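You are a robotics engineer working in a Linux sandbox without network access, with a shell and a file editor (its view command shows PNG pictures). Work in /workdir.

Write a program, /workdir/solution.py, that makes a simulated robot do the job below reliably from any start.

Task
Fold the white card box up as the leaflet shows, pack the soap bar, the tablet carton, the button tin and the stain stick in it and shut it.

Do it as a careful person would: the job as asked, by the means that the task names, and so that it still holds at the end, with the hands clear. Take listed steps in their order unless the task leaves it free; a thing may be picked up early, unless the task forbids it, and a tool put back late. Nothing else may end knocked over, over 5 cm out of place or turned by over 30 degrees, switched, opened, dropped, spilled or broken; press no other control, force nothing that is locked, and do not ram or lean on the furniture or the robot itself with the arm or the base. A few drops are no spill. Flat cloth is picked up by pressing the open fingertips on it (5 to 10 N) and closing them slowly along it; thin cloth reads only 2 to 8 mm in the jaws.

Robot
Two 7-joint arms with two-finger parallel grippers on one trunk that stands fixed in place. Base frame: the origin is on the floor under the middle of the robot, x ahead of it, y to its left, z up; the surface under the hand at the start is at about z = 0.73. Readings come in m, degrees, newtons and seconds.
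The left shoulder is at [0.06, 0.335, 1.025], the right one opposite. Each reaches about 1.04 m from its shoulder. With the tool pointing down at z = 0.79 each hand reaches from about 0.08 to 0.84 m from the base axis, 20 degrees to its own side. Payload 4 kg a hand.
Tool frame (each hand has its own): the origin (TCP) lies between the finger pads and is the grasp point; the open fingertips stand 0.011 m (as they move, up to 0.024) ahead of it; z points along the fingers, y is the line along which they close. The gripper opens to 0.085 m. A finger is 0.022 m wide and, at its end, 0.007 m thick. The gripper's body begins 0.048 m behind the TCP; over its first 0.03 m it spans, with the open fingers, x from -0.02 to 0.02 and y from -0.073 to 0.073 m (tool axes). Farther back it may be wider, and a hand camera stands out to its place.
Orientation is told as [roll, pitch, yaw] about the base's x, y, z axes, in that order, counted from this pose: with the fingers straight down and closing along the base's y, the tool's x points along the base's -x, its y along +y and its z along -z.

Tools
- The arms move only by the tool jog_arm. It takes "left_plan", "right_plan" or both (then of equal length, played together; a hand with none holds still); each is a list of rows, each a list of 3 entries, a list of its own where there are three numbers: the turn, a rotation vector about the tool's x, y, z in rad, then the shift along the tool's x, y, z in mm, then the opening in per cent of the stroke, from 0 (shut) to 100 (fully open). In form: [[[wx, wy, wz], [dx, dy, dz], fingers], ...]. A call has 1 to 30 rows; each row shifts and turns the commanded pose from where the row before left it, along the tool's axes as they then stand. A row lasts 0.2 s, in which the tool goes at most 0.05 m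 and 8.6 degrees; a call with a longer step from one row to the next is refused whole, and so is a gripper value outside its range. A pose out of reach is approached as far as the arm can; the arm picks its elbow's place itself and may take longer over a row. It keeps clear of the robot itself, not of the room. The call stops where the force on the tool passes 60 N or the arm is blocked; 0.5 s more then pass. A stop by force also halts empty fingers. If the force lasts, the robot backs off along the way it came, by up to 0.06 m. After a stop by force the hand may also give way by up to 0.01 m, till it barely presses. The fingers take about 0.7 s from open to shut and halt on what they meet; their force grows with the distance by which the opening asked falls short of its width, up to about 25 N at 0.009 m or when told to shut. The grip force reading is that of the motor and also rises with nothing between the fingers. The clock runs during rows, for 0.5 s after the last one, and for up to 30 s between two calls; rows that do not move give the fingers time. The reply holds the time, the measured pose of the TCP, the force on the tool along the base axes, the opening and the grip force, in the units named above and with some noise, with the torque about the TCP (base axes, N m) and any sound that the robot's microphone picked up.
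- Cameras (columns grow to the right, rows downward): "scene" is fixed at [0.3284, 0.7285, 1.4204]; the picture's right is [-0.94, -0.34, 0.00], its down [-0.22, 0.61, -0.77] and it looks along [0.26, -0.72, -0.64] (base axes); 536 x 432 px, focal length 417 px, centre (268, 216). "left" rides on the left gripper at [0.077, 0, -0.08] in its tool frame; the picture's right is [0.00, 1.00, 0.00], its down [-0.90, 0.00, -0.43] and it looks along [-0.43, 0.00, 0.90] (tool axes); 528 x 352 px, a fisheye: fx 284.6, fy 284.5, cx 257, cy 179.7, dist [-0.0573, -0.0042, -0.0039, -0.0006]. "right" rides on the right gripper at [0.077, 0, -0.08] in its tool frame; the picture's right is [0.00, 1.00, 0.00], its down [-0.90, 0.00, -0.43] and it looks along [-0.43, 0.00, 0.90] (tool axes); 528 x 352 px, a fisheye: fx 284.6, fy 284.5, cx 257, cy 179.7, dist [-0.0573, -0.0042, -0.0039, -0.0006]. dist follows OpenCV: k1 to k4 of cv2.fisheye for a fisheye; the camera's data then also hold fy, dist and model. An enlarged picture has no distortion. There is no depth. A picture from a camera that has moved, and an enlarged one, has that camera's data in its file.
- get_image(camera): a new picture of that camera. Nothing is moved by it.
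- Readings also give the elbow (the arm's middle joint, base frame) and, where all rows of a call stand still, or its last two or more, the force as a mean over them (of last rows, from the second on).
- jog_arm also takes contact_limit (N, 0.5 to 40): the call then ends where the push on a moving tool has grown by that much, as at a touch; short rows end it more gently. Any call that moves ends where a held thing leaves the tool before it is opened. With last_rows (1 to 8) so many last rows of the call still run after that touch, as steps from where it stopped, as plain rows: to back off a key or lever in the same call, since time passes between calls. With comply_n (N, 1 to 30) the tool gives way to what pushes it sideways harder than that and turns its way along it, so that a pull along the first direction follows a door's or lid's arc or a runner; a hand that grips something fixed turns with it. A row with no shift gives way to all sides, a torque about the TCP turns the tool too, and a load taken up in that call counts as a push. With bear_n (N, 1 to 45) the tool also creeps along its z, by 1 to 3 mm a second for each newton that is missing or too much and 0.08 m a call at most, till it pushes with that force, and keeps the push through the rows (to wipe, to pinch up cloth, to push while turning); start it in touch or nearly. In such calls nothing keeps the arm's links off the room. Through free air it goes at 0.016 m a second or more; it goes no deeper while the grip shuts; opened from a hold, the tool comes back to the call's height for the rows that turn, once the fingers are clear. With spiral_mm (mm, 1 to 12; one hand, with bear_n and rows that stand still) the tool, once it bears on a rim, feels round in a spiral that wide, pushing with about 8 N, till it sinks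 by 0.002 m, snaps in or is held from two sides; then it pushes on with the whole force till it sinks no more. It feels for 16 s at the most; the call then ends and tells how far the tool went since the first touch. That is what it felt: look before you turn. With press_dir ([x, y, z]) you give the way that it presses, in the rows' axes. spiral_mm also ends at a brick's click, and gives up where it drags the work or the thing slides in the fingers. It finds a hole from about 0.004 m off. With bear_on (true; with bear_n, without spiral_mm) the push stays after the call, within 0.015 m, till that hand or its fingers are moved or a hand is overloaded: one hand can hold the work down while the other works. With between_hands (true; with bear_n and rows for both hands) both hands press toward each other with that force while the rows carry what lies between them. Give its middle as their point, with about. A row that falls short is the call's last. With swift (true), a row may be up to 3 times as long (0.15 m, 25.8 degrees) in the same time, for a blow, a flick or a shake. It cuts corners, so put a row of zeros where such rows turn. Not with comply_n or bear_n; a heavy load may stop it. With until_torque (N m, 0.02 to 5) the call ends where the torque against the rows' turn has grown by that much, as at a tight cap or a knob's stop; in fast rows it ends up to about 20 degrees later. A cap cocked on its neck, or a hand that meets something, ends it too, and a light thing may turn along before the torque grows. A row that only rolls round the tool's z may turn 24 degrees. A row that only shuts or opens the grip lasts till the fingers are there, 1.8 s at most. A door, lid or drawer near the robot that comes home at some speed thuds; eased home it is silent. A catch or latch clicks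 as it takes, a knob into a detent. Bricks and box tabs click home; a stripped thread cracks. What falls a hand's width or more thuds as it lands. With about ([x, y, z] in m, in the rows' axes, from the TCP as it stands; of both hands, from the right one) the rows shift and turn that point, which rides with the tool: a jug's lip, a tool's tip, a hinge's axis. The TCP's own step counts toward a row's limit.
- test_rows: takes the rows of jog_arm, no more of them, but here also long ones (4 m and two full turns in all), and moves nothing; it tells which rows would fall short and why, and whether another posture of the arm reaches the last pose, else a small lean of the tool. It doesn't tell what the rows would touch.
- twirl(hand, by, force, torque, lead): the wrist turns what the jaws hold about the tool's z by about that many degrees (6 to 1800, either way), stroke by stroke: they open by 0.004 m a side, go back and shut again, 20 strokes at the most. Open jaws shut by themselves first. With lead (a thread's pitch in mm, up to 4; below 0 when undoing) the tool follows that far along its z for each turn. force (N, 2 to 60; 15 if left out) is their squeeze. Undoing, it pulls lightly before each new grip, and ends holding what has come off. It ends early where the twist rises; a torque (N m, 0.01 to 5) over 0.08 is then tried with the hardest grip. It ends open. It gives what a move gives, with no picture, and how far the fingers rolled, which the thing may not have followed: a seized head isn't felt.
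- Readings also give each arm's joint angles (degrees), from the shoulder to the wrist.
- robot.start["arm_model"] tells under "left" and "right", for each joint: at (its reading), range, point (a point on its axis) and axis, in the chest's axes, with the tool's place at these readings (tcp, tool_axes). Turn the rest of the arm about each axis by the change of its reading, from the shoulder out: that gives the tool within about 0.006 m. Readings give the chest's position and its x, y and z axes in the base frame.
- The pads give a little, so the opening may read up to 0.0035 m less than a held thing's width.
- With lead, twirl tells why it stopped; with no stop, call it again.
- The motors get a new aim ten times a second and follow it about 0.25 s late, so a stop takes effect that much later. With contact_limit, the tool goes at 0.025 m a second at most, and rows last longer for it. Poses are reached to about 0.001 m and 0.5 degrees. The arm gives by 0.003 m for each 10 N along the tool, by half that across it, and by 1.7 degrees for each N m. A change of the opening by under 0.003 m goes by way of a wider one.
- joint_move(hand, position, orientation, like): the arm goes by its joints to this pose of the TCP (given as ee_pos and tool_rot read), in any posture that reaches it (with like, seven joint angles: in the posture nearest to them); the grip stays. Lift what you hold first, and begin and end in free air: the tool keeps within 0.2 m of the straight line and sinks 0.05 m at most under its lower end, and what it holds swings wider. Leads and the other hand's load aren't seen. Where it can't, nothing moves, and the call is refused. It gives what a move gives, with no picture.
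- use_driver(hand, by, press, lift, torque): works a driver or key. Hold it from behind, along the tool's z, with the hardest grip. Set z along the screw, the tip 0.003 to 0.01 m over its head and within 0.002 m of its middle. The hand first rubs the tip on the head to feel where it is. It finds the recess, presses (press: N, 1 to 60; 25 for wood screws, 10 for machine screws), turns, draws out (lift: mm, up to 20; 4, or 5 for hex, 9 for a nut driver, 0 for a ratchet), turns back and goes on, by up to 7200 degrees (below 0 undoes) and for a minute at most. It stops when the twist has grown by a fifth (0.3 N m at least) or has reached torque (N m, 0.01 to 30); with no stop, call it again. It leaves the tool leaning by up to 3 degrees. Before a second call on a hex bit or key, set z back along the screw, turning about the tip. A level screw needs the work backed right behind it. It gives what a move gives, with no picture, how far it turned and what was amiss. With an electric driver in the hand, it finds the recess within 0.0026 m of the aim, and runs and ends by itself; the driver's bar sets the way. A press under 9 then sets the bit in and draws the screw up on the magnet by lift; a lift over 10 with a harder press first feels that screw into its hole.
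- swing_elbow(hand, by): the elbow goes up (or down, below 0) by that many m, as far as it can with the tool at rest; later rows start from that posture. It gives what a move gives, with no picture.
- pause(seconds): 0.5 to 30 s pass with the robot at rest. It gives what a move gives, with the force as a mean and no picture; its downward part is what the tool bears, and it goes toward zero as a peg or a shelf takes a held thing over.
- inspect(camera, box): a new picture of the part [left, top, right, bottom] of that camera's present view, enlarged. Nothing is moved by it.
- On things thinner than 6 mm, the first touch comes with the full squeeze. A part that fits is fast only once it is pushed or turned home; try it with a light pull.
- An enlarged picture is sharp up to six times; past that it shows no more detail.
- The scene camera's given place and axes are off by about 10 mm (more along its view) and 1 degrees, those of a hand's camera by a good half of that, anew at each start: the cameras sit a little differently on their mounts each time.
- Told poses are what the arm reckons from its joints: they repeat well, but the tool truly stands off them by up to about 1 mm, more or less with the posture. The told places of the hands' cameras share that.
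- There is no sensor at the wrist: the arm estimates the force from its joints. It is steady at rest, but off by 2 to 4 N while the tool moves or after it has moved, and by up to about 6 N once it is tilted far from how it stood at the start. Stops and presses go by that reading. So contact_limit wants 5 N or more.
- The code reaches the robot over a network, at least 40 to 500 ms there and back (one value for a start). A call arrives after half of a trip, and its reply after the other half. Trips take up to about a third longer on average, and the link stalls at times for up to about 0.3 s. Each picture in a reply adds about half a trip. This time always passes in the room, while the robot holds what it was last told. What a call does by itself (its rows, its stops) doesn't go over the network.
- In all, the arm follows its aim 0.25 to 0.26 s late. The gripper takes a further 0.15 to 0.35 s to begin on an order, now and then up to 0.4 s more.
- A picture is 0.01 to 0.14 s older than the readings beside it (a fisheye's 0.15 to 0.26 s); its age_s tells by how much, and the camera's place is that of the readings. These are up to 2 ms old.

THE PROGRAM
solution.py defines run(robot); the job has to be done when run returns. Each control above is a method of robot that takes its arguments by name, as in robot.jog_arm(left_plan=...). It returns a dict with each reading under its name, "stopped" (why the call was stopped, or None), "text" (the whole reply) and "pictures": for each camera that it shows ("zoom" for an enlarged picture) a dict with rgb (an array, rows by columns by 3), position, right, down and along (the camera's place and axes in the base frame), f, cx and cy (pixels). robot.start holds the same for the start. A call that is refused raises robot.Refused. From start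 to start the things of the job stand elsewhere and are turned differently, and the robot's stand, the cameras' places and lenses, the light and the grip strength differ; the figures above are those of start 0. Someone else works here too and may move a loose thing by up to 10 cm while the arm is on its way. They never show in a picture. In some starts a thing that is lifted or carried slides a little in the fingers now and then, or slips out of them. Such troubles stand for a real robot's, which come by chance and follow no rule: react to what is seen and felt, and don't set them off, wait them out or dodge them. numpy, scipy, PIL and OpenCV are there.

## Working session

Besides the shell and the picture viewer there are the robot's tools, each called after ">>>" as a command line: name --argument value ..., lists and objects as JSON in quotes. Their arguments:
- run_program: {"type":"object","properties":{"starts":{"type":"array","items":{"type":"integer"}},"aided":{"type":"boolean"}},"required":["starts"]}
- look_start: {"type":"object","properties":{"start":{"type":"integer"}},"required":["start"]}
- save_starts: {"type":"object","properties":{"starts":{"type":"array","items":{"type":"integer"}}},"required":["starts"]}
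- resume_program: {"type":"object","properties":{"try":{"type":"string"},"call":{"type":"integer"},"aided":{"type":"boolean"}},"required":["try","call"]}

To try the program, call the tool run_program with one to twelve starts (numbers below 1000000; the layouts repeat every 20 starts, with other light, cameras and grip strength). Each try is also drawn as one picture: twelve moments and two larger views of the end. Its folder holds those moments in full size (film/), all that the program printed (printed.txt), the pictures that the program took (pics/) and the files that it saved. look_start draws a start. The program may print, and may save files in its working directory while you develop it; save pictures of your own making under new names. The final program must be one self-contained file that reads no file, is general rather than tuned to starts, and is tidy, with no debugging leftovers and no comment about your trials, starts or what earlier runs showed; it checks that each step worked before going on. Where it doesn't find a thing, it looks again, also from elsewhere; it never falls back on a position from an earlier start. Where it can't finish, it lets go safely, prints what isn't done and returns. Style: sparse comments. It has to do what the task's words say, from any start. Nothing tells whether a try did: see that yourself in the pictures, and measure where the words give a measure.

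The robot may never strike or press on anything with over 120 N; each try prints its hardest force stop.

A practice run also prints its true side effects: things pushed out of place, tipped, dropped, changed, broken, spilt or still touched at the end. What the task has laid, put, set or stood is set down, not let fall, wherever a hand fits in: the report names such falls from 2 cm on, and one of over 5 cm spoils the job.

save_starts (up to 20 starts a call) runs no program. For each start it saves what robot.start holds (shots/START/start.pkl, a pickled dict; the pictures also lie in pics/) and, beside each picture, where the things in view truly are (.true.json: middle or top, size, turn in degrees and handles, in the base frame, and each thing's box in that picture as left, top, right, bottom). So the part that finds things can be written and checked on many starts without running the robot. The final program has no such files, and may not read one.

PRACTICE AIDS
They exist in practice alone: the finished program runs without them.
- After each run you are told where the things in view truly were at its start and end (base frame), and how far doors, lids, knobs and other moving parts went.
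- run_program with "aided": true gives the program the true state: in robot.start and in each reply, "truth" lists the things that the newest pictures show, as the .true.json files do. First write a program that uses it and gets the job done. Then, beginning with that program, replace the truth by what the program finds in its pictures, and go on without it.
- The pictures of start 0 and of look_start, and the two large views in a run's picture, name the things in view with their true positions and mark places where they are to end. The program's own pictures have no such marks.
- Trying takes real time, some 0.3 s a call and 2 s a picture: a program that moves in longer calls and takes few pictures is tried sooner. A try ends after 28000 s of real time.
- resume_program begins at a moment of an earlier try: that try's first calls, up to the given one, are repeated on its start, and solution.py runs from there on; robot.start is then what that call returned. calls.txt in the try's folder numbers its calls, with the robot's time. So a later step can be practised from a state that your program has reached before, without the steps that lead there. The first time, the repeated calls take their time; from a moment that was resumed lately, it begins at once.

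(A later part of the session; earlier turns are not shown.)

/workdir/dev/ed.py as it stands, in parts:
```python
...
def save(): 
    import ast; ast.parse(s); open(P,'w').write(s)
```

```bash
cd /workdir; sed -n 820,1220p solution.py
```

```text
        lean = self.lean_for(RIGHT, (x, 70, 20), (0, 22))

        def inside(y, z):
            return self.pose((x, y, z), -270, lean, 0, (-9, 0, 0))

        def outside(y):
            return self.front_finger(y, 46, 45, x)

        arms.grip(RIGHT, 45)
        arms.go(RIGHT, self.shifted(RIGHT, (0, -30, 65)), inside(-20, 95))
        arms.go(RIGHT, inside(52, 72), inside(54, 40), step=14)
        arms.go(LEFT, self.front_finger(52, 70, 36, 50), self.front_finger(105, 80, 42, 20), outside(104))
        arms.go(LEFT, outside(88), step=8)
        arms.go(RIGHT, inside(56, 30), inside(62, 21), step=6)
        for y, z, backing in ((70, 19, 87), (80, 25, 83), (87, 28, 80), (92, 30, 77), (96, 31, 74), (101, 32, 70)):
            arms.play({RIGHT: [inside(y, z)], LEFT: [outside(backing)]}, step=3)
            if self.tip(LEFT)[1] - self.tip(RIGHT)[1] < 25:
                break
        arms.play({RIGHT: [inside(60, 22)], LEFT: [outside(92)]}, step=6)
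        arms.play({RIGHT: [inside(30, 30), inside(0, 100), self.pose((-60, -130, 140), -225, (0, 20))],
                   LEFT: [outside(110), self.front_finger(120, 100, 20, 0)]}, step=25)
        self.angles.update(FRONT_PARTS)

    def seat_tabs(self):
        self.look()
        for x, z in ((0, 47), (-50, 44), (50, 44)):
            above = self.pose((x, 81, 72), 180)
            self.travel(LEFT, above, 72)
            self.arms.go(LEFT, self.pose((x, 81, z), 180), self.pose((x, 81, z), 180), above, step=4)
            if self.tabs_home():
                self.angles.update({side(NEAR): 90, side(FAR): 90, ear(NEAR, FRONT): 90, ear(FAR, FRONT): 90})
                return
        raise Hitch('the tabs did not click home')

    def tabs_home(self):
        return self.arms.clicks >= 2

    # ---- back wall, wings and flap

    def front_grip(self, z, opening=0, tilt=0):
        point = (0, 88 - 5 * cos(tilt) + z * sin(tilt), z * cos(tilt) + 5 * sin(tilt))
        return self.pose(point, 180, (0, -tilt), opening)

    def take_front(self):
        self.pinch(LEFT, self.front_grip(85, 50), self.front_grip(20), 9.7, 'front wall')

    def lid_grip(self, along, opening, back, lid=0, tilt=0, flap=0):
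        """Fingers on both faces of the lid or, beyond its end, of the flap."""
        point = on_lid(0, 163 + (along - 163) * cos(flap), (along - 163) * sin(flap), back, lid, tilt)
        lean = (0, 90 - tilt - back - lid - flap)
        return self.pose(point, -180, lean, opening, (0, 0, 24 - tip_length(opening)))

    def behind_lid(self, along, back, lid, lean, off=-1.5):
        return self.pose(on_lid(0, along, off, back, lid), -180, (0, lean), 0, (0, -5, 0))

    def lid_folded(self):
        self.look()
        if not self.angles['back wall']:
            return False
        return self.measure('back wall', 5, 75, ['lid', *(self.creased - {'flap'})]) > 15 and 'flap' in self.creased

    def fold_lid(self):
        self.take_front()
        self.take_lid()
        flat_wings = [s for s in (FAR, NEAR) if wing(s) not in self.creased]
        if flat_wings:
            self.let_go(LEFT, 100)
            for s in flat_wings:
                self.fold_wing(s)
            self.take_front()
        self.fold_flap()

    def take_lid(self):
        """Grip the lid by its end and bring it up with the back wall."""
        arms, back = self.arms, self.angles['back wall']
        back, lid, tilt = (back, 0, 0) if back > 15 else (back - 6, -4, 35)
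        ready = self.lid_grip(235, 100, back, lid, tilt)
        arms.go(RIGHT, self.pose((0, -380, 260), -180, (0, 40)), ready + (0, 0, 50, 0, 0, 0, 0), ready)
        arms.go(LEFT, *[self.front_grip(20, 0, tilt * share) for share in (0.1, 0.6, 1)], step=15, swing=6)
        arms.go(RIGHT, self.lid_grip(146, 100, back, lid, tilt))
        arms.grip(RIGHT, 0)
        if abs(arms.width(RIGHT) - 3) > 1.5:
            arms.grip(RIGHT, 100)
            arms.go(RIGHT, ready)
            arms.go(LEFT, *[self.front_grip(20, 0, tilt * share) for share in (0.6, 0.1, 0)], step=15, swing=4)
            raise Hitch('the fingers did not get the lid')
        self.angles['back wall'] = LID_SLOPE - 3
        if tilt:
            shares = np.linspace(0, 1, 13)[1:]
            tilts = tilt * np.maximum(0, 1 - 1.6 * shares)
            arms.play({LEFT: [self.front_grip(20, 0, t) for t in tilts],
                       RIGHT: [self.lid_grip(146, 0, back + (90 - back) * share, lid * (1 - share), t)
                               for share, t in zip(shares, tilts)]})
            arms.pause(3)
            back = 90
        arms.go(RIGHT, *[self.lid_grip(146, 0, slope) for slope in np.linspace(back, LID_SLOPE, 5)[1:]])

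    def fold_wing(self, s):
        """The left hand creases the wing over while the right holds the lid."""
        lean = self.lean_for(LEFT, on_lid(s * 150, 105, 0, LID_SLOPE), (0, -32))

        def at(angle, radius, out=0, off=0):
            point = on_lid(s * (92 + radius * cos(angle) + 1.5 * sin(angle) + out), 100,
                           radius * sin(angle) - 1.5 * cos(angle) + off, LID_SLOPE)
            return self.pose(point, 180, lean, 0, (-11 * s, 0, 0))

        for push, most, dwell, enough in ((5, 174, 6, 90), (7, 179, 9, 88), (9, 183, 12, 85)):
            self.arms.go(LEFT, at(0, 45, 14, 110), at(0, 45, 14, -12))
            self.arms.go(LEFT, at(0, 45, -push, -12), step=12)
            self.arms.go(LEFT, at(20, 45, -push - 2, -12), at(40, 45, -7, -12),
                         *[at(angle, 32) for angle in (65, 90, 110, 130, 145, 160, most)], step=12)
            self.arms.pause(dwell)
            self.arms.go(LEFT, at(130, 34), at(105, 36), at(78, 38, 4), at(78, 40, 4, 70), step=25)
            if self.arms.width(RIGHT) < 1.5:
                raise Hitch('the lid slipped out')
            self.angles['lid'] = 3
            self.look(clear=False)
            if self.measure(wing(s), 45, 125) >= enough:
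                self.creased.add(wing(s))
                return
        raise Hitch(f'the {wing(s)} springs back too far')

    def fold_flap(self):
        """Roll the hand with the flap in it, then push the lid up again."""
        arms, most = self.arms, 118
        arms.grip(RIGHT, 25)
        arms.go(RIGHT, self.lid_grip(172, 25, LID_SLOPE))
        arms.grip(RIGHT, 0)
        if abs(arms.width(RIGHT) - 3) > 1.5:
            raise Hitch('the fingers did not get the flap')
        arms.go(RIGHT, *[self.lid_grip(172, 0, max(14, LID_SLOPE - 52 * share), flap=most * share)
                         for share in np.linspace(0, 1, 17)[1:]])
        arms.pause(1)
        if arms.width(RIGHT) < 1.5:
            raise Hitch('the flap slipped out')
        self.creased.add('flap')
        arms.go(RIGHT, *[self.lid_grip(172, 0, 14 + 17 * share, flap=most + (66 - most) * share)
                         for share in np.linspace(0, 1, 7)[1:]])
        self.let_flap_go()
        self.push_lid_up()
        arms.pause(3)
        arms.go(RIGHT, self.behind_lid(140, 65, 0, 52), self.behind_lid(140, 35, 0, 60),
                self.pose((0, -330, 120), -180, (0, 55)), step=30)
        self.let_go(LEFT, 100)
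        self.angles.update(lid=0, flap=63)

    def let_flap_go(self):
        self.arms.go(RIGHT, self.lid_grip(172, 0, 31, flap=66))
        self.arms.grip(RIGHT, 30)
        self.arms.go(RIGHT, self.lid_grip(245, 30, 31, flap=66))

    def push_lid_up(self):
        self.arms.go(RIGHT, self.pose((0, -380, 190), -180, (0, 40)), self.pose((0, -350, 100), -180, (0, 60)),
                     self.behind_lid(140, 20, 0, 60))
        slopes = ((35, 60), (50, 58), (62, 54), (75, 48), (88, 42))
        self.arms.go(RIGHT, *[self.behind_lid(140, back, 0, lean) for back, lean in slopes], step=20)

    # ---- packing

    def floor_at(self, spot):
        """What a thing at this spot lies on, or None if it is far from the board."""
        if (abs(spot) < (95, 86)).all():
            return 3
        beyond = (abs(self.on_board((*spot, 0))[:2]) - BOARD[:2]).max()
        return 0 if beyond < 0 else -BOARD[2] / 2 if beyond < 18 else -BOARD[2] if beyond < 150 else None

    def spot(self, view, item, expected=None):
        return find_item(view, item, self.white[view.hand], self.box, self.floor_at, expected)

    def seek(self, item):
        """Look from more and more places till one shows the item."""
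        found = self.spot(self.look(), item)
        hint = 0 if item in self.laid else item.hint
        for y in sorted((420, 280, 150, 50, -290, -430, -560), key=lambda y: abs(y - hint)):
            if found:
                break
            hand = LEFT if y > 0 else RIGHT
            height = 400 if y == -290 else 330 + 20 * self.retries
            found = self.spot(self.photograph(hand, (0, y), height, hand * 270), item)
        return found

    def packed(self, item):
        """Whether the item lies in the box, clear of the wings and the flap. One that fell in is laid anew."""
        self.found = self.seek(item)
        if not self.found or (item not in self.laid and self.retries < 5):
            return False
        x, y, _ = Frame((*self.found.centre, 0), self.found.yaw).out(block(item)).T
        return abs(x).max() < 89 and -92 < y.min() and y.max() < 76

    def plan_grip(self, hand, item, found):
        """Yaws for taking and for laying the item, and the least pitch with which the arm does both."""
        def reaches(spot, yaw, pitch):
            return all(in_reach(hand, self.item_grip(spot, z, yaw, pitch, 50), 6) for z in (5, 70))

        nearest = hand * 235 + wrap(found.yaw - hand * 235, 180)
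        for pitch in sorted(range(-35, 36, 5), key=abs):
            for take in (nearest, nearest - hand * 180):
                for lay in sorted((hand * 90, hand * 270), key=lambda yaw: abs(yaw - take)):
                    inward = pitch * sin(lay) * item.place[1] >= 0 or abs(pitch) <= 15
                    if inward and reaches(found.centre, take, pitch) and reaches(item.place, lay, pitch):
                        return take, lay, pitch
        raise Hitch('it is out of reach')

    def item_grip(self, spot, z, yaw, pitch, opening):
        return self.pose((*spot, z), yaw, pitch * vec(cos(yaw), sin(yaw)), opening)

    def hover(self, hand, item, opening):
        """Stand over the item till it is seen to lie between the fingers."""
        arms, found = self.arms, self.found
        for _ in range(4):
            take, lay, pitch = self.plan_grip(hand, item, found)
            pose = self.item_grip(found.centre, 65 + 20 * (self.retries % 3), take, pitch, opening)
            arms.go(hand, *self.route(hand, pose, 65 if abs(arms.aim[hand] - pose)[:2].max() < 30 else 100), pose)
            before, found = found, found if found.floor > 0 else self.spot(self.snapshot(hand), item, found)
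            if not found:
                raise Hitch('it is no longer where it was seen')
            if np.linalg.norm(found.centre - before.centre) < 10 and abs(wrap(found.yaw - before.yaw, 180)) < 10:
                break
        self.found = found
        return take + wrap(found.yaw - take, 180), lay, pitch

    def pick(self, hand, item):
        """Grip the item. Gives the yaw and pitch for laying it and the fingertips' height above its underside."""
        arms, (_, width, height) = self.arms, item.size
        opening = (width + (10 if self.found.floor > 0 else 15)) / STROKE
        take, lay, pitch = self.hover(hand, item, opening)
        centre, floor = self.found.centre, self.found.floor
        growth = tip_length(width / STROKE) - tip_length(opening)
        clearance = 5 + 11 * abs(sin(pitch))
        lowest = floor if floor >= 0 else -BOARD[2]
        way = [self.item_grip(centre, z, take, pitch, opening) for z in (floor + 35, lowest + clearance + growth)]
        if arms.go(hand, *way, step=5, contact_limit=10):
            arms.go(hand, self.shifted(hand, (0, 0, growth + 1)))
            if self.tip(hand)[2] > floor + height - 3:
                raise Hitch('a finger came down on something')
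        arms.grip(hand, 0)
        if not any(-5 < arms.width(hand) - across < 7 for across in (width, height)):
            raise Hitch('the fingers did not get it')
        return lay, pitch, max(clearance, self.tip(hand)[2] - floor - 2)

    def topple(self, item):
        """Sweep a finger just over the walls, in case the item stands on end by them or leans on them."""
        spot = vec(0, 0)
        for height in (380, 280):
            view = self.photograph(LEFT, spot, height, 180)
            colour = item_tints(view, item, self.white[LEFT])[0]
            near = [centre for centre, _ in patches(view, colour, self.box, 45) if (abs(centre) < (170, 160)).all()]
            if not near:
                return
            spot = near[0]
        beyond = abs(spot) - (96, 84)
        away = np.sign(spot * beyond) * (beyond == beyond.max())
        above, start, end = (self.pose((*spot + away * far, z), 180) for far, z in ((-65, 90), (-65, 60), (45, 60)))
        self.travel(LEFT, above, 90)
        self.arms.go(LEFT, start, end, step=8, contact_limit=10)

    def put_in(self, item):
        try:
            if not self.found:
                raise Hitch('it is not to be seen')
            hand = LEFT if self.found.centre[1] > -100 else RIGHT
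            self.park(-hand)
            grip = self.pick(hand, item)
        except Hitch:
            self.withdraw()
            self.topple(item)
            raise
        self.lay(hand, item, *grip)

    def lay(self, hand, item, yaw, pitch, clearance):
        arms = self.arms
        self.carrying, width, place = hand, arms.width(hand), vec(*item.place)
        self.laid.discard(item)
        arms.go(hand, self.shifted(hand, (0, 0, 20)), step=10)
        for _ in range(4):
            self.travel(hand, self.item_grip(place, clearance + 72, yaw, pitch, 0), clearance + 72, step=35)
            if arms.width(hand) < min(width, item.size[1]) - 6:
                raise Hitch('it slipped out')
            arms.go(hand, self.item_grip(place, clearance - 1, yaw, pitch, 0), step=5, contact_limit=8)
            short = self.tip(hand)[2] - clearance
            if short < 10:
                self.laid.add(item)
                break
            # Stopped high up it is on a wall, lower down on its neighbour.
            place += np.sign(place) * ((-5, -6) if short > 28 else (0, 5))
        arms.grip(hand, (arms.width(hand) + 9) / STROKE)
        self.carrying = None
        arms.go(hand, self.shifted(hand, (0, 0, 90)), step=25)

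    # ---- shutting

    def lid_down(self):
        """Seen from behind, a shut lid hides the things and a raised one the top of the front wall."""
        if self.angles['back wall'] > 80:
            self.view = self.photograph(LEFT, (0, -170), 330, 180)
            if not any(found and found.floor > 0 for found in (self.spot(self.view, item) for item in ITEMS)):
                self.angles['lid'] = self.measure('lid', 20, 90, ['flap', 'wall top'])
                if self.angles['lid']:
                    return self.angles['lid'] > 83
            self.angles.update({'back wall': 30, 'lid': 0, 'flap': 63})
        self.look()
        self.measure('back wall', 1, 75, ['lid', wing(NEAR), wing(FAR)])
        return False

    def shut(self):
        if self.angles['back wall'] < 22:
            self.lift_flat_lid()
        if self.angles['lid'] < 76:
            self.lower_lid()
            self.tuck_flap()
        self.press_lid()

    def over_front(self, y, z, lean=68, offset=0):
        return self.pose((0, y, z), 180, (0, -lean), 0, (0, offset, 0))

    def lift_flat_lid(self):
        """Crease the back wall again by the flap, pulling so that the lid stays in line with it."""
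        def taut(slope, flap):
            pull = self.box.axes @ (0, -cos(slope), sin(slope)) * slope / 9
            return self.lid_grip(178, 0, slope, flap=flap) + (*pull, 0, 0, 0, 0)

        back = self.angles['back wall']
        self.take_front()
        self.pinch(RIGHT, *[self.lid_grip(along, 45, back, flap=62) for along in (245, 178)], 3, 'flap')
        self.arms.go(RIGHT, *[taut(slope, 62 - 0.5 * slope) for slope in np.linspace(back, 90, 12)])
        self.arms.pause(6)
        self.arms.go(RIGHT, *[taut(slope, 125 - 1.2 * slope) for slope in np.linspace(90, 31, 11)])
        self.let_flap_go()
        self.let_go(LEFT, 100)

    def lower_lid(self):
        """The left hand holds the box down while the right brings the lid over and the wings in."""
        arms = self.arms
        arms.go(LEFT, self.over_front(80, 130, 58, -7.5), self.over_front(80, 70, 58, -7.5))
        arms.go(LEFT, self.over_front(80, 50, 58, -7.5), step=8)
        self.push_lid_up()
        way = ((140, 12, 36), (135, 24, 30), (125, 34, 26), (100, 45, 22), (70, 54, 20), (50, 60, 18))
        blocked = arms.go(RIGHT, *[self.behind_lid(along, 90, lid, lean, 0) for along, lid, lean in way],
                          step=10, contact_limit=12)
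        if blocked:
            arms.go(RIGHT, self.behind_lid(135, 90, 5, 36), self.behind_lid(140, 40, 0, 58), step=20)
            raise Hitch('a wing caught on a wall')
        arms.go(LEFT, self.over_front(80, 62, 58, -7.5), self.over_front(130, 66), step=20)

    def tuck_flap(self):
        """Push the flap behind the inner wall as the lid comes down."""
        arms = self.arms

        def on_flap(lid, flap, radius):
            return self.over_front(-85 + 163 * sin(lid) + radius * sin(lid + flap),
                                   54.5 + 163 * cos(lid) + radius * cos(lid + flap))

        def on_top(lid, off=0):
            return self.behind_lid(50, 90, lid, 12 + (90 - lid) / 6, off)

        for more in (0, 5, 10):
            arms.play({LEFT: [self.over_front(130, 66), self.over_front(130, 120)],
                       RIGHT: [on_top(65 - more / 2)]}, step=15)
            arms.go(LEFT, *[on_flap(66, flap, 36) for flap in (35, 52, 70, 85, 97, 108 + more)], step=8)
            arms.play({LEFT: [on_flap(70, 107 + more, 36), on_flap(73, 106 + more, 34), on_flap(77, 105 + more, 27)],
                       RIGHT: [on_top(70), on_top(73), on_top(77, 1)]}, step=4)
            arms.play({LEFT: [self.over_front(76 - more / 2, 65), self.over_front(100, 68)],
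                       RIGHT: [on_top(80, 1), on_top(82, 2)]}, step=6)
            if self.tip(RIGHT)[2] < 65.5:
                self.angles.update({'back wall': 89, 'lid': 82, 'flap': 90, wing(NEAR): 90, wing(FAR): 90})
                return
        raise Hitch('the flap did not go in')

    def press_lid(self):
        arms = self.arms
        above = self.pose((0, 55, 105), 180, (0, -20))
        arms.go(LEFT, self.pose((0, 105, 125), 180, (0, -30)), above)
        arms.go(LEFT, self.pose((0, 55, 56), 180, (0, -20)), step=5)
        arms.pause(8)
        arms.play({hand: [self.shifted(hand, (0, 0, 70))] for hand in HAND}, step=12)

    # ---- the whole

    def steps(self):
        yield 'finding the blank', lambda: self.board is not None, self.survey
        for s in (NEAR, FAR):
            yield f'folding the {side(s)} up', lambda s=s: self.side_stands(s), lambda s=s: self.fold_side(s)
        yield 'folding the ears in', self.ears_in, self.fold_ears
        yield 'locking the front wall', self.tabs_home, self.fold_front
        yield 'folding the lid, its wings and its flap', self.lid_folded, self.fold_lid
        for item in ITEMS:
            yield f'packing the {item.name}', lambda i=item: self.packed(i), lambda i=item: self.put_in(i), 8
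        yield 'shutting the box', self.lid_down, self.shut


def run(robot):
    job = Job(robot)
    steps = list(job.steps())
    try:
        while steps:
            job.attempt(*steps[0])
            steps.pop(0)
        print('The box is folded, packed and shut.')
    except (GiveUp, Hitch, robot.Refused) as trouble:
        job.withdraw()
        print(f'Stopped: {trouble}. Not done: ' + '; '.join(step[0] for step in steps) + '.')
```

```bash
cd /workdir; cut -c1-200 runs/028_start400/calls.txt; ls runs/028_start400/pics
```

```text
1 5.6 s jog_arm
2 7.6 s jog_arm
3 7.7 s get_image
4 9.2 s jog_arm
5 10.6 s jog_arm
6 10.7 s get_image
7 13.9 s jog_arm
8 13.9 s get_image
9 17.2 s jog_arm
10 19.5 s jog_arm
11 22.1 s jog_arm
12 25.9 s jog_arm
13 25.9 s get_image
14 31.7 s jog_arm
15 31.9 s get_image
16 34.5 s jog_arm
17 38.0 s jog_arm
18 38.0 s get_image
19 40.4 s jog_arm
20 40.5 s get_image
21 44.1 s jog_arm
22 46.0 s jog_arm
23 48.0 s jog_arm
24 48.0 s get_image
25 50.1 s jog_arm
26 51.3 s jog_arm
27 53.4 s jog_arm
28 53.4 s get_image
29 55.1 s jog_arm
30 57.8 s jog_arm
31 59.0 s jog_arm
32 60.4 s jog_arm
33 61.5 s jog_arm
34 63.5 s jog_arm
35 65.8 s jog_arm
36 72.4 s pause
37 75.1 s jog_arm
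38 78.4 s jog_arm
39 80.6 s jog_arm
40 80.8 s get_image
41 83.0 s jog_arm
42 84.3 s jog_arm
43 86.3 s jog_arm
44 86.3 s get_image
45 88.1 s jog_arm
46 91.5 s jog_arm
47 92.6 s jog_arm
48 94.7 s jog_arm
49 95.9 s jog_arm
50 97.8 s jog_arm
51 100.2 s jog_arm
52 106.8 s pause
53 108.9 s jog_arm
54 111.4 s jog_arm
55 113.6 s jog_arm
56 113.7 s get_image
57 115.8 s jog_arm
58 117.2 s jog_arm
59 119.3 s jog_arm
60 119.3 s get_image
61 121.1 s jog_arm
62 124.0 s jog_arm
63 125.2 s jog_arm
64 126.6 s jog_arm
65 127.7 s jog_arm
66 129.7 s jog_arm
67 132.0 s jog_arm
68 138.6 s pause
69 140.6 s jog_arm
70 143.9 s jog_arm
71 146.0 s jog_arm
72 146.1 s get_image
73 147.0 s jog_arm
74 149.0 s jog_arm
000_left.json
000_left.png
000_right.json
000_right.png
000_scene.json
000_scene.png
004_left.json
004_left.png
008_left.json
008_left.png
010_left.json
010_left.png
017_right.json
017_right.png
020_right.json
020_right.png
024_left.json
024_left.png
026_left.json
026_left.png
031_left.json
031_left.png
036_left.json
036_left.png
052_left.json
052_left.png
057_left.json
057_left.png
073_left.json
073_left.png
077_left.json
077_left.png
093_left.json
093_left.png
```

```bash
cd /workdir; cat dev/hooks.py; cat dev/trace.py; cat dev/mk.sh; cat dev/rs.sh; ls dev runs | head -150
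```

```text
# ================= development hooks
import json, pickle, time, traceback
LOG=open('log.txt','w')
_print=print
def log(*a): _print(*a,file=LOG); LOG.flush()
def print(*a): _print(*a); log('PRINT',*a)
def f1(v): return '['+' '.join('%.1f'%x for x in v)+']'
TN={n:'white card box '+n.replace('near','right').replace('far','left').replace('side front','front').replace('side back','back').replace('wing','lid wing').replace('flap','lid flap') for n in PANELS if n!='base'}
SHORT={n:''.join(w[0] for w in n.split()) if ' ' in n else n for n in TN}; SHORT['front wall']='FW'
class DArms(Arms):
    n=0; T={}; seen=set()
    def call(s,control,**k):
        r=Arms.call(s,control,**k); s.n+=1
        s.seen={t['name'] for t in r.get('truth',[])}
        for t in r.get('truth',[]): s.T[t['name']]=t
        extra=[l for l in r['text'].split('\n') if not any(l.startswith(x) for x in('time_s','left_','right_','chest','truth','stops so far')) and 'joints allow' not in l and control!='get_image']
        if extra: log('   !! #%d'%s.n,str(extra)[:260])
        return r
    def play(s,ways,**k):
        try: return Arms.play(s,ways,**k)
        finally:
            if 'TRACE' in globals():
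                log('     #%d'%s.n,sys._getframe(1+(sys._getframe(1).f_code.co_name in('go','grip'))).f_code.co_name,*['%s%s e%s F%s w%.1f'%(HAND[h][0],f1(s.job.tip(h)),f1((s.measured(h)-s.aim[h])[:3]),f1(s.reading[HAND[h]+'_contact_force']),s.width(h)) for h in ways],s.job.true_angles())
import sys
Job0=Job
class DJob(Job):
    def __init__(s,robot):
        Job0.__init__(s,robot); s.arms=DArms(robot); s.arms.job=s; s.data=[]
    def true_angles(s): return ' '.join('%s=%.0f'%(SHORT[n],s.arms.T[t]['now']) for n,t in TN.items() if t in s.arms.seen and abs(s.arms.T[t]['now'])>.5 and abs(s.arms.T[t]['now']-90)>2.5)
    def true_box(s):
        t=s.arms.T.get('white card box')
        if not t or 'white card box' not in s.arms.seen: return None
        yaw=wrap(t['yaw']-180); a=s.arms.T.get(TN['flap'])
        if a and TN['flap'] in s.arms.seen and abs(a['centre'][2]-.743)<.003:
            d=np.subtract(t['centre'],a['centre']); yaw=-np.degrees(np.arctan2(d[0],d[1]))
        return Frame([t['centre'][0]*1000,t['centre'][1]*1000,742],yaw)
    def snapshot(s,hand):
        v=Job0.snapshot(s,hand); f=sys._getframe(1); who=f.f_code.co_name
        while who=='photograph': f=f.f_back; who=f.f_code.co_name
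        pickle.dump(dict(hand=hand,picture=v.picture,mount=v.mount.copy(),box=(s.box.origin.copy(),s.box.yaw),board=s.board and (s.board.origin,s.board.yaw),angles=dict(s.angles),white=dict(s.white),T={k:s.arms.T[k] for k in s.arms.seen},who=who,step=s.step,marks=list(s.landmarks())),open('v%03d.pkl'%s.arms.n,'wb'))
        return v
    def report(s,tag,old=None):
        t=s.true_box(); sup=s.view.support(s.box,s.edges(s.view,s.landmarks()))
        log('  #%d t=%.0f %s sup %.2f'%(s.arms.n,s.arms.reading['time_s'],tag,sup),'moved %s'%f1([*old.into(s.box.origin)[:2],s.box.yaw-old.yaw]) if old else '','err %s'%f1([*(s.box.origin-t.origin),s.box.yaw-t.yaw]) if t else '',s.true_angles())
        if t and 'CHEAT' in globals() and np.linalg.norm((s.box.origin-t.origin)[:2])>3.5: log('  CHEAT pose'); s.box=t
    def look(s,clear=True):
        fresh=s.viewed_at!=s.arms.moves; old=s.box
        try: v=Job0.look(s,clear)
        except GiveUp:
            if 'CHEAT' not in globals(): raise
            log('  CHEAT lost'); v=s.view=s.photograph(LEFT,(0,-90 if clear else 0),390,180,clear); s.viewed_at=s.arms.moves; s.box=s.true_box() or s.box
        if fresh: s.report('look',old)
        return v
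    def calibrate(s,views):
        Job0.calibrate(s,views); s.view=views[-1]; t=s.true_box()
        log('  mounts',*map(f1,s.mounts.values()),'sup',' '.join('%.2f'%v.support(s.box,s.edges(v,PANELS)) for v in views),'board',f1([*s.box.into(s.board.origin),s.board.yaw-s.box.yaw]),'z %.1f'%s.box.origin[2]); s.report('calibrated')
    def measure(s,name,low,high,also=()):
        a=Job0.measure(s,name,low,high,also); t=s.arms.T.get(TN[name])
        log('     %s %.0f (%.2f)'%(SHORT[name],a,s.view.support(s.box,s.edges(s.view,[name,*also]))),'true %.0f%s'%(t['now'],'' if TN[name] in s.arms.seen else '?') if t else '')
        if t and 'CHEAT' in globals() and abs(a-t['now'])>4 and (TN[name] in s.arms.seen or a<-80 or abs(a-t['now'])>15): log('  CHEAT angle'); a=s.angles[name]=t['now']
        return a
    def spot(s,view,item,expected=None):
        f=Job0.spot(s,view,item,expected); t=s.arms.T.get(item.name) if item.name in s.arms.seen else None
        if f:
            e=' err %s'%f1([*(s.box.out((*f.centre,0))-np.multiply(t['centre'],1000))[:2],wrap(f.yaw+s.box.yaw-t['yaw'],180)]) if t else ''
            log('     %s %s yaw %.0f floor %d score %.2f%s'%(item.name,f1(f.centre),f.yaw,f.floor,f.score,e))
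        return f
    def tabs_home(s): return Job0.tabs_home(s)
    def attempt(s,what,*a):
        s.step=what; key=what.replace(',','').replace(' ','_')
        if 'RESUME' in globals() and not hasattr(s,'resumed'):
            if key!=RESUME['key']: return
            m=RESUME; s.resumed=1; s.box=Frame(*m['box']); s.board=m['board'] and Frame(*m['board']); s.angles=m['angles']; s.creased=set(m['wings']); s.arms.clicks=m['clicks']; s.arms.n=m['n']
            for h in HAND: s.mounts[h][:]=m['mounts'][str(h)]; s.white[h]=np.array(m['white'].get(str(h),[1,1,1])); s.arms.aim[h]=s.arms.aim[h] if 'mid' in m else np.array(m['aim'][str(h)])
        J=lambda d:{h:np.asarray(v).tolist() for h,v in d.items()}
        json.dump(dict(key=key,n=s.arms.n,box=[s.box.origin.tolist(),s.box.yaw],board=s.board and [s.board.origin.tolist(),s.board.yaw],angles=J(s.angles),wings=list(s.creased),clicks=s.arms.clicks,mounts=J(s.mounts),white=J(s.white),aim=J(s.arms.aim)),open('mark_%s.json'%key,'w'))
        if 'LOCAL' in globals(): s.arms.robot.save(key)
        log('STEP',what,'#%d'%s.arms.n)
        if globals().get('UNTIL')==key: raise GiveUp('until')
        Job0.attempt(s,what,*a)
Job=DJob
_run=run
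def run(robot):
    if not hasattr(robot,'Refused'): robot.Refused=type('R',(Exception,),{})
    try: _run(robot)
    except Exception: log(traceback.format_exc()); raise
TRACE=1
#!/bin/bash
cd /workdir; cat dev/main.py "$@" > solution.py; python3 -c "import ast;ast.parse(open('/workdir/solution.py').read())"
#!/bin/bash
# rs.sh run_dir mark-prefix files...
cd /workdir; f=$(ls runs/$1/mark_$2*.json | head -1); shift 2
{ cat dev/main.py "$@"; echo "RESUME=json.loads('''$(cat $f)''')"; } > solution.py
python3 -c "import json;print('call',json.load(open('$f'))['n'])"
dev:
cal.pkl
cheat.py
data.py
e1.py
e2.py
e3.py
e4.py
ed.py
hooks.py
last.sh
lib.py
loc.sh
main.py
main_018.py
main_019.py
main_020.py
main_028.py
mk.sh
mont.py
rect.py
rm.sh
rs.sh
sh1.py
show.py
sim.py
slip.py
slips1.py
slips2.py
st.py
st_old.py
sweep_report.sh
t_cal.py
t_drift.py
t_flat.py
t_item.py
t_look.py
trace.py
v_item.py

runs:
002_start0
003_start0
004_start2
005_start0
005_start2
005_start4
005_start5
006_start5
006_start9
007_start5
007_start9
008_start5
008_start9
009_start8
009_start9
010_start8
010_start9
011_start1
011_start19
011_start8
012_start1
012_start19
013_start19
013_start8
014_start19
014_start8
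015_start19
016_start11
016_start19
017_start19
018_start100
018_start101
018_start102
018_start105
018_start106
018_start109
018_start110
018_start113
018_start115
018_start116
018_start118
018_start119
019_start200
019_start203
019_start204
019_start207
019_start208
019_start211
019_start212
019_start214
019_start216
019_start217
020_start301
020_start302
020_start305
020_start306
020_start309
020_start310
020_start313
020_start315
020_start316
020_start318
020_start319
021_start302
022_start302
023_start302
024_start302
025_start320
025_start323
025_start324
025_start327
025_start328
025_start331
025_start334
025_start338
026_start324
027_start327
028_start400
028_start401
028_start402
028_start403
028_start404
028_start405
028_start406
028_start407
028_start408
028_start409
028_start410
028_start411
```

```bash
cd /workdir; python3 -c "
from PIL import Image
import glob
fs=['024_left','026_left','031_left','036_left','052_left','057_left','073_left','077_left','093_left']
ims=[Image.open(f'runs/028_start400/pics/{f}.png').convert('RGB') for f in fs]
W,H=ims[0].size
o=Image.new('RGB',(W*3,H*3))
for i,im in enumerate(ims): o.paste(im,((i%3)*W,(i//3)*H))
o.save('/tmp/m400.png')
"
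```

```text
(no output)
```

View /tmp/m400.png

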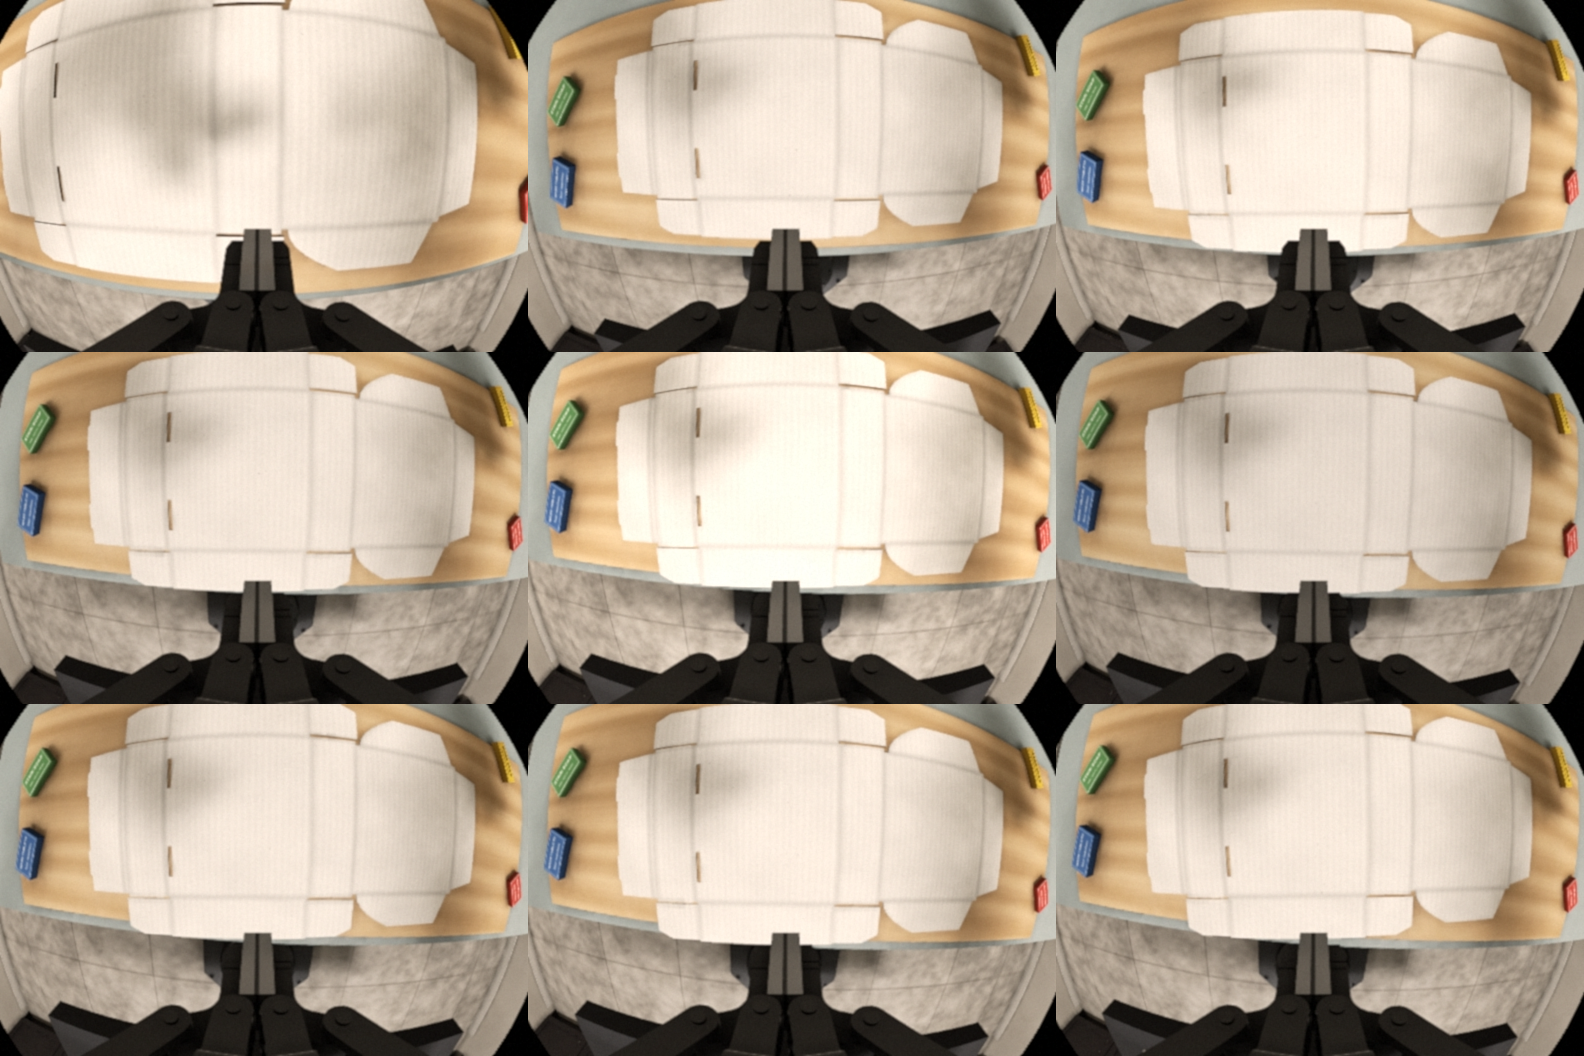

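```bash
cd /workdir; echo "UNTIL='folding_the_far_side_up'" > /tmp/until.py; dev/mk.sh dev/hooks.py dev/trace.py /tmp/until.py; tail -3 solution.py; grep -n -A22 "STEP folding the near" runs/018_start100/log.txt | cut -c1-220
```

```text
    except Exception: log(traceback.format_exc()); raise
TRACE=1
UNTIL='folding_the_far_side_up'
18:STEP folding the near side up #20
19-     ns 44 (0.82) true 0
20-  CHEAT angle
21-     #21 expose l[0.7 47.7 3.3] e[0.6 -0.2 6.3] F[-3.9 3.3 13.5] w0.0 
22-     #22 expose l[-36.4 48.1 9.7] e[-0.1 0.2 -0.3] F[-0.5 1.7 -0.6] w0.0 
23-     #23 photograph l[-53.7 -24.7 213.1] e[-0.1 0.5 0.9] F[-0.9 1.1 -0.8] w0.0 
24-  #24 t=50 look sup 0.95 moved [-21.2 -0.4 1.8] err [-0.7 -0.3 0.1 -0.3] 
25-     #25 expose l[-0.2 47.7 3.5] e[-0.3 -0.1 6.4] F[-4.4 3.5 14.2] w0.0 
26-     #26 expose l[-7.4 47.9 10.0] e[-0.1 -0.0 0.0] F[0.7 0.4 1.7] w0.0 
27-     #27 photograph l[-54.1 -24.4 212.6] e[-0.5 0.7 0.4] F[0.3 2.3 0.6] w0.0 
28-  #28 t=56 look sup 0.95 moved [-3.6 -0.2 0.4] err [-0.3 -1.5 0.1 -0.2] 
29-     #29 travel l[-0.8 140.3 140.0] e[-0.9 0.4 -0.1] F[-0.2 0.9 2.4] w0.0 
30-     #30 fold_side r[-170.6 -34.6 73.8] e[-1.5 0.1 1.1] F[-3.7 -1.4 -1.6] w0.0 l[-0.3 47.9 9.8] e[-0.3 -0.1 -0.2] F[0.0 1.3 2.0] w0.0 
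31-     #31 fold_side l[0.4 48.1 2.8] e[0.3 0.2 18.8] F[-10.4 7.1 33.7] w0.0 
32-     #32 fold_side r[-168.3 -34.8 -6.6] e[-0.1 -0.1 1.7] F[-2.4 0.0 -1.9] w0.0 
33-     #33 fold_side r[-148.3 -34.9 24.0] e[-1.1 -0.3 1.0] F[-2.6 -0.4 -2.1] w0.0 
34-     #34 fold_side r[-71.1 -34.6 9.6] e[-0.8 0.1 1.0] F[-1.2 0.9 -1.1] w0.0 
35-     #36 fold_side r[-122.3 -34.9 94.5] e[-1.0 -0.2 1.3] F[-2.8 -0.6 -3.5] w0.0 
36-     #37 travel r[-30.8 -410.6 169.6] e[-0.9 -0.8 -0.4] F[-3.2 0.8 -1.7] w0.0 
37-     #38 photograph l[-54.0 -24.6 212.7] e[-0.5 0.5 0.5] F[1.1 0.0 0.1] w0.0 
38-  #39 t=84 look sup 0.95 moved [2.0 -1.0 0.3] err [-0.2 -1.4 0.1 -0.2] 
39-     ns 45 (0.81) true 0
40-  CHEAT angle
```

>>> run_program --starts '[400]' --aided true

```text
start 400: the program ran to its end; ended at 154 s after 78 calls; force stops 0; side effects: none; picture: runs/029_start400/film.png
truly, at the start (base frame, m): white card box middle [0.584, 0.061, 0.743], turned 180.0 degrees; soap bar middle [0.636, 0.369, 0.752], turned -42.0 degrees; white card box inside top [0.584, 0.059, 0.745], turned 180.0 degrees; tablet carton middle [0.511, 0.386, 0.752], turned -22.0 degrees; button tin middle [0.503, -0.435, 0.751], turned -148.0 degrees; stain stick middle [0.723, -0.371, 0.752], turned -159.0 degrees; white card box right lid wing middle [0.469, -0.163, 0.743], turned to 0.0 degrees (shut 90.0, open 0.0); white card box right back ear middle [0.46, -0.051, 0.743], turned to 0.0 degrees (shut 90.0, open 0.0); white card box right front ear middle [0.461, 0.174, 0.743], turned to -0.0 degrees (shut 90.0, open 0.0); white card box right side middle [0.46, 0.061, 0.743], turned to 0.0 degrees (shut 90.0, open 0.0); white card box lid middle [0.582, -0.161, 0.743], turned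 to 0.0 degrees (shut 90.0, open 0.0); white card box back wall middle [0.583, -0.053, 0.743], turned to -0.0 degrees (shut 90.0, open 0.0); white card box front wall middle [0.584, 0.174, 0.743], turned to -0.0 degrees (shut 90.0, open 0.0); white card box wall top middle [0.585, 0.204, 0.743], turned to -0.0 degrees (shut 90.0, open 0.0); white card box inner wall middle [0.585, 0.233, 0.743], turned to -0.0 degrees (shut 90.0, open 0.0); white card box lid flap middle [0.581, -0.264, 0.743], turned to 0.0 degrees (shut 90.0, open 0.0)
truly, at the end (base frame, m): white card box middle [0.56, 0.058, 0.743], turned -176.0 degrees; soap bar middle [0.636, 0.368, 0.752], turned -43.0 degrees; white card box inside top [0.56, 0.057, 0.745], turned -176.0 degrees; tablet carton middle [0.512, 0.386, 0.752], turned -22.0 degrees; button tin middle [0.504, -0.435, 0.751], turned -148.0 degrees; stain stick middle [0.723, -0.371, 0.752], turned -160.0 degrees; white card box lid flap middle [0.584, -0.265, 0.743], turned to 0.0 degrees (shut 90.0, open 0.0); white card box right side middle [0.437, 0.049, 0.746], turned to 5.3 degrees (shut 90.0, open 0.0); white card box right back ear middle [0.446, -0.063, 0.746], turned to 0.0 degrees (shut 90.0, open 0.0); white card box back wall middle [0.568, -0.055, 0.743], turned to 0.0 degrees (shut 90.0, open 0.0); laundry kit board middle [0.584, -0.011, 0.736], turned -90.0 degrees; white card box right front ear middle [0.429, 0.162, 0.746], turned to 0.0 degrees (shut 90.0, open 0.0); white card box front wall middle [0.552, 0.171, 0.744], turned to 0.0 degrees (shut 90.0, open 0.0); white card box lid middle [0.576, -0.162, 0.743], turned to -0.0 degrees (shut 90.0, open 0.0); white card box wall top middle [0.549, 0.201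, 0.744], turned to -0.0 degrees (shut 90.0, open 0.0); white card box right lid wing middle [0.464, -0.174, 0.744], turned to 0.1 degrees (shut 90.0, open 0.0)
truly, parts that move: white card box right lid wing turns from 90 (shut) to 0 (open) degrees: 0 at the start, 0 to 0.1 on the way, 0.1 at the end; white card box right back ear turns from 90 (shut) to 0 (open) degrees: 0 at the start, 0 to 0.1 on the way, 0 at the end; white card box right front ear turns from 90 (shut) to 0 (open) degrees: -0 at the start, -0 to -0 on the way, 0 at the end; white card box right side turns from 90 (shut) to 0 (open) degrees: 0 at the start, 0 to 24.6 on the way, 5.3 at the end; white card box lid turns from 90 (shut) to 0 (open) degrees: 0 at the start, 0 to 0 on the way, -0 at the end; white card box back wall turns from 90 (shut) to 0 (open) degrees: -0 at the start, -0 to -0 on the way, 0 at the end; white card box front wall turns from 90 (shut) to 0 (open) degrees: -0 at the start, -0 to 0.1 on the way, 0 at the end; white card box wall top turns from 90 (shut) to 0 (open) degrees: -0 at the start, -0 to -0 on the way, -0 at the end
Stopped: folding the near side up did not work. Not done: folding the near side up; folding the far side up; folding the ears in; locking the front wall; folding the lid, its wings and its flap; packing the soap bar; packing the tablet carton; packing the button tin; packing the stain stick; shutting the box.
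```

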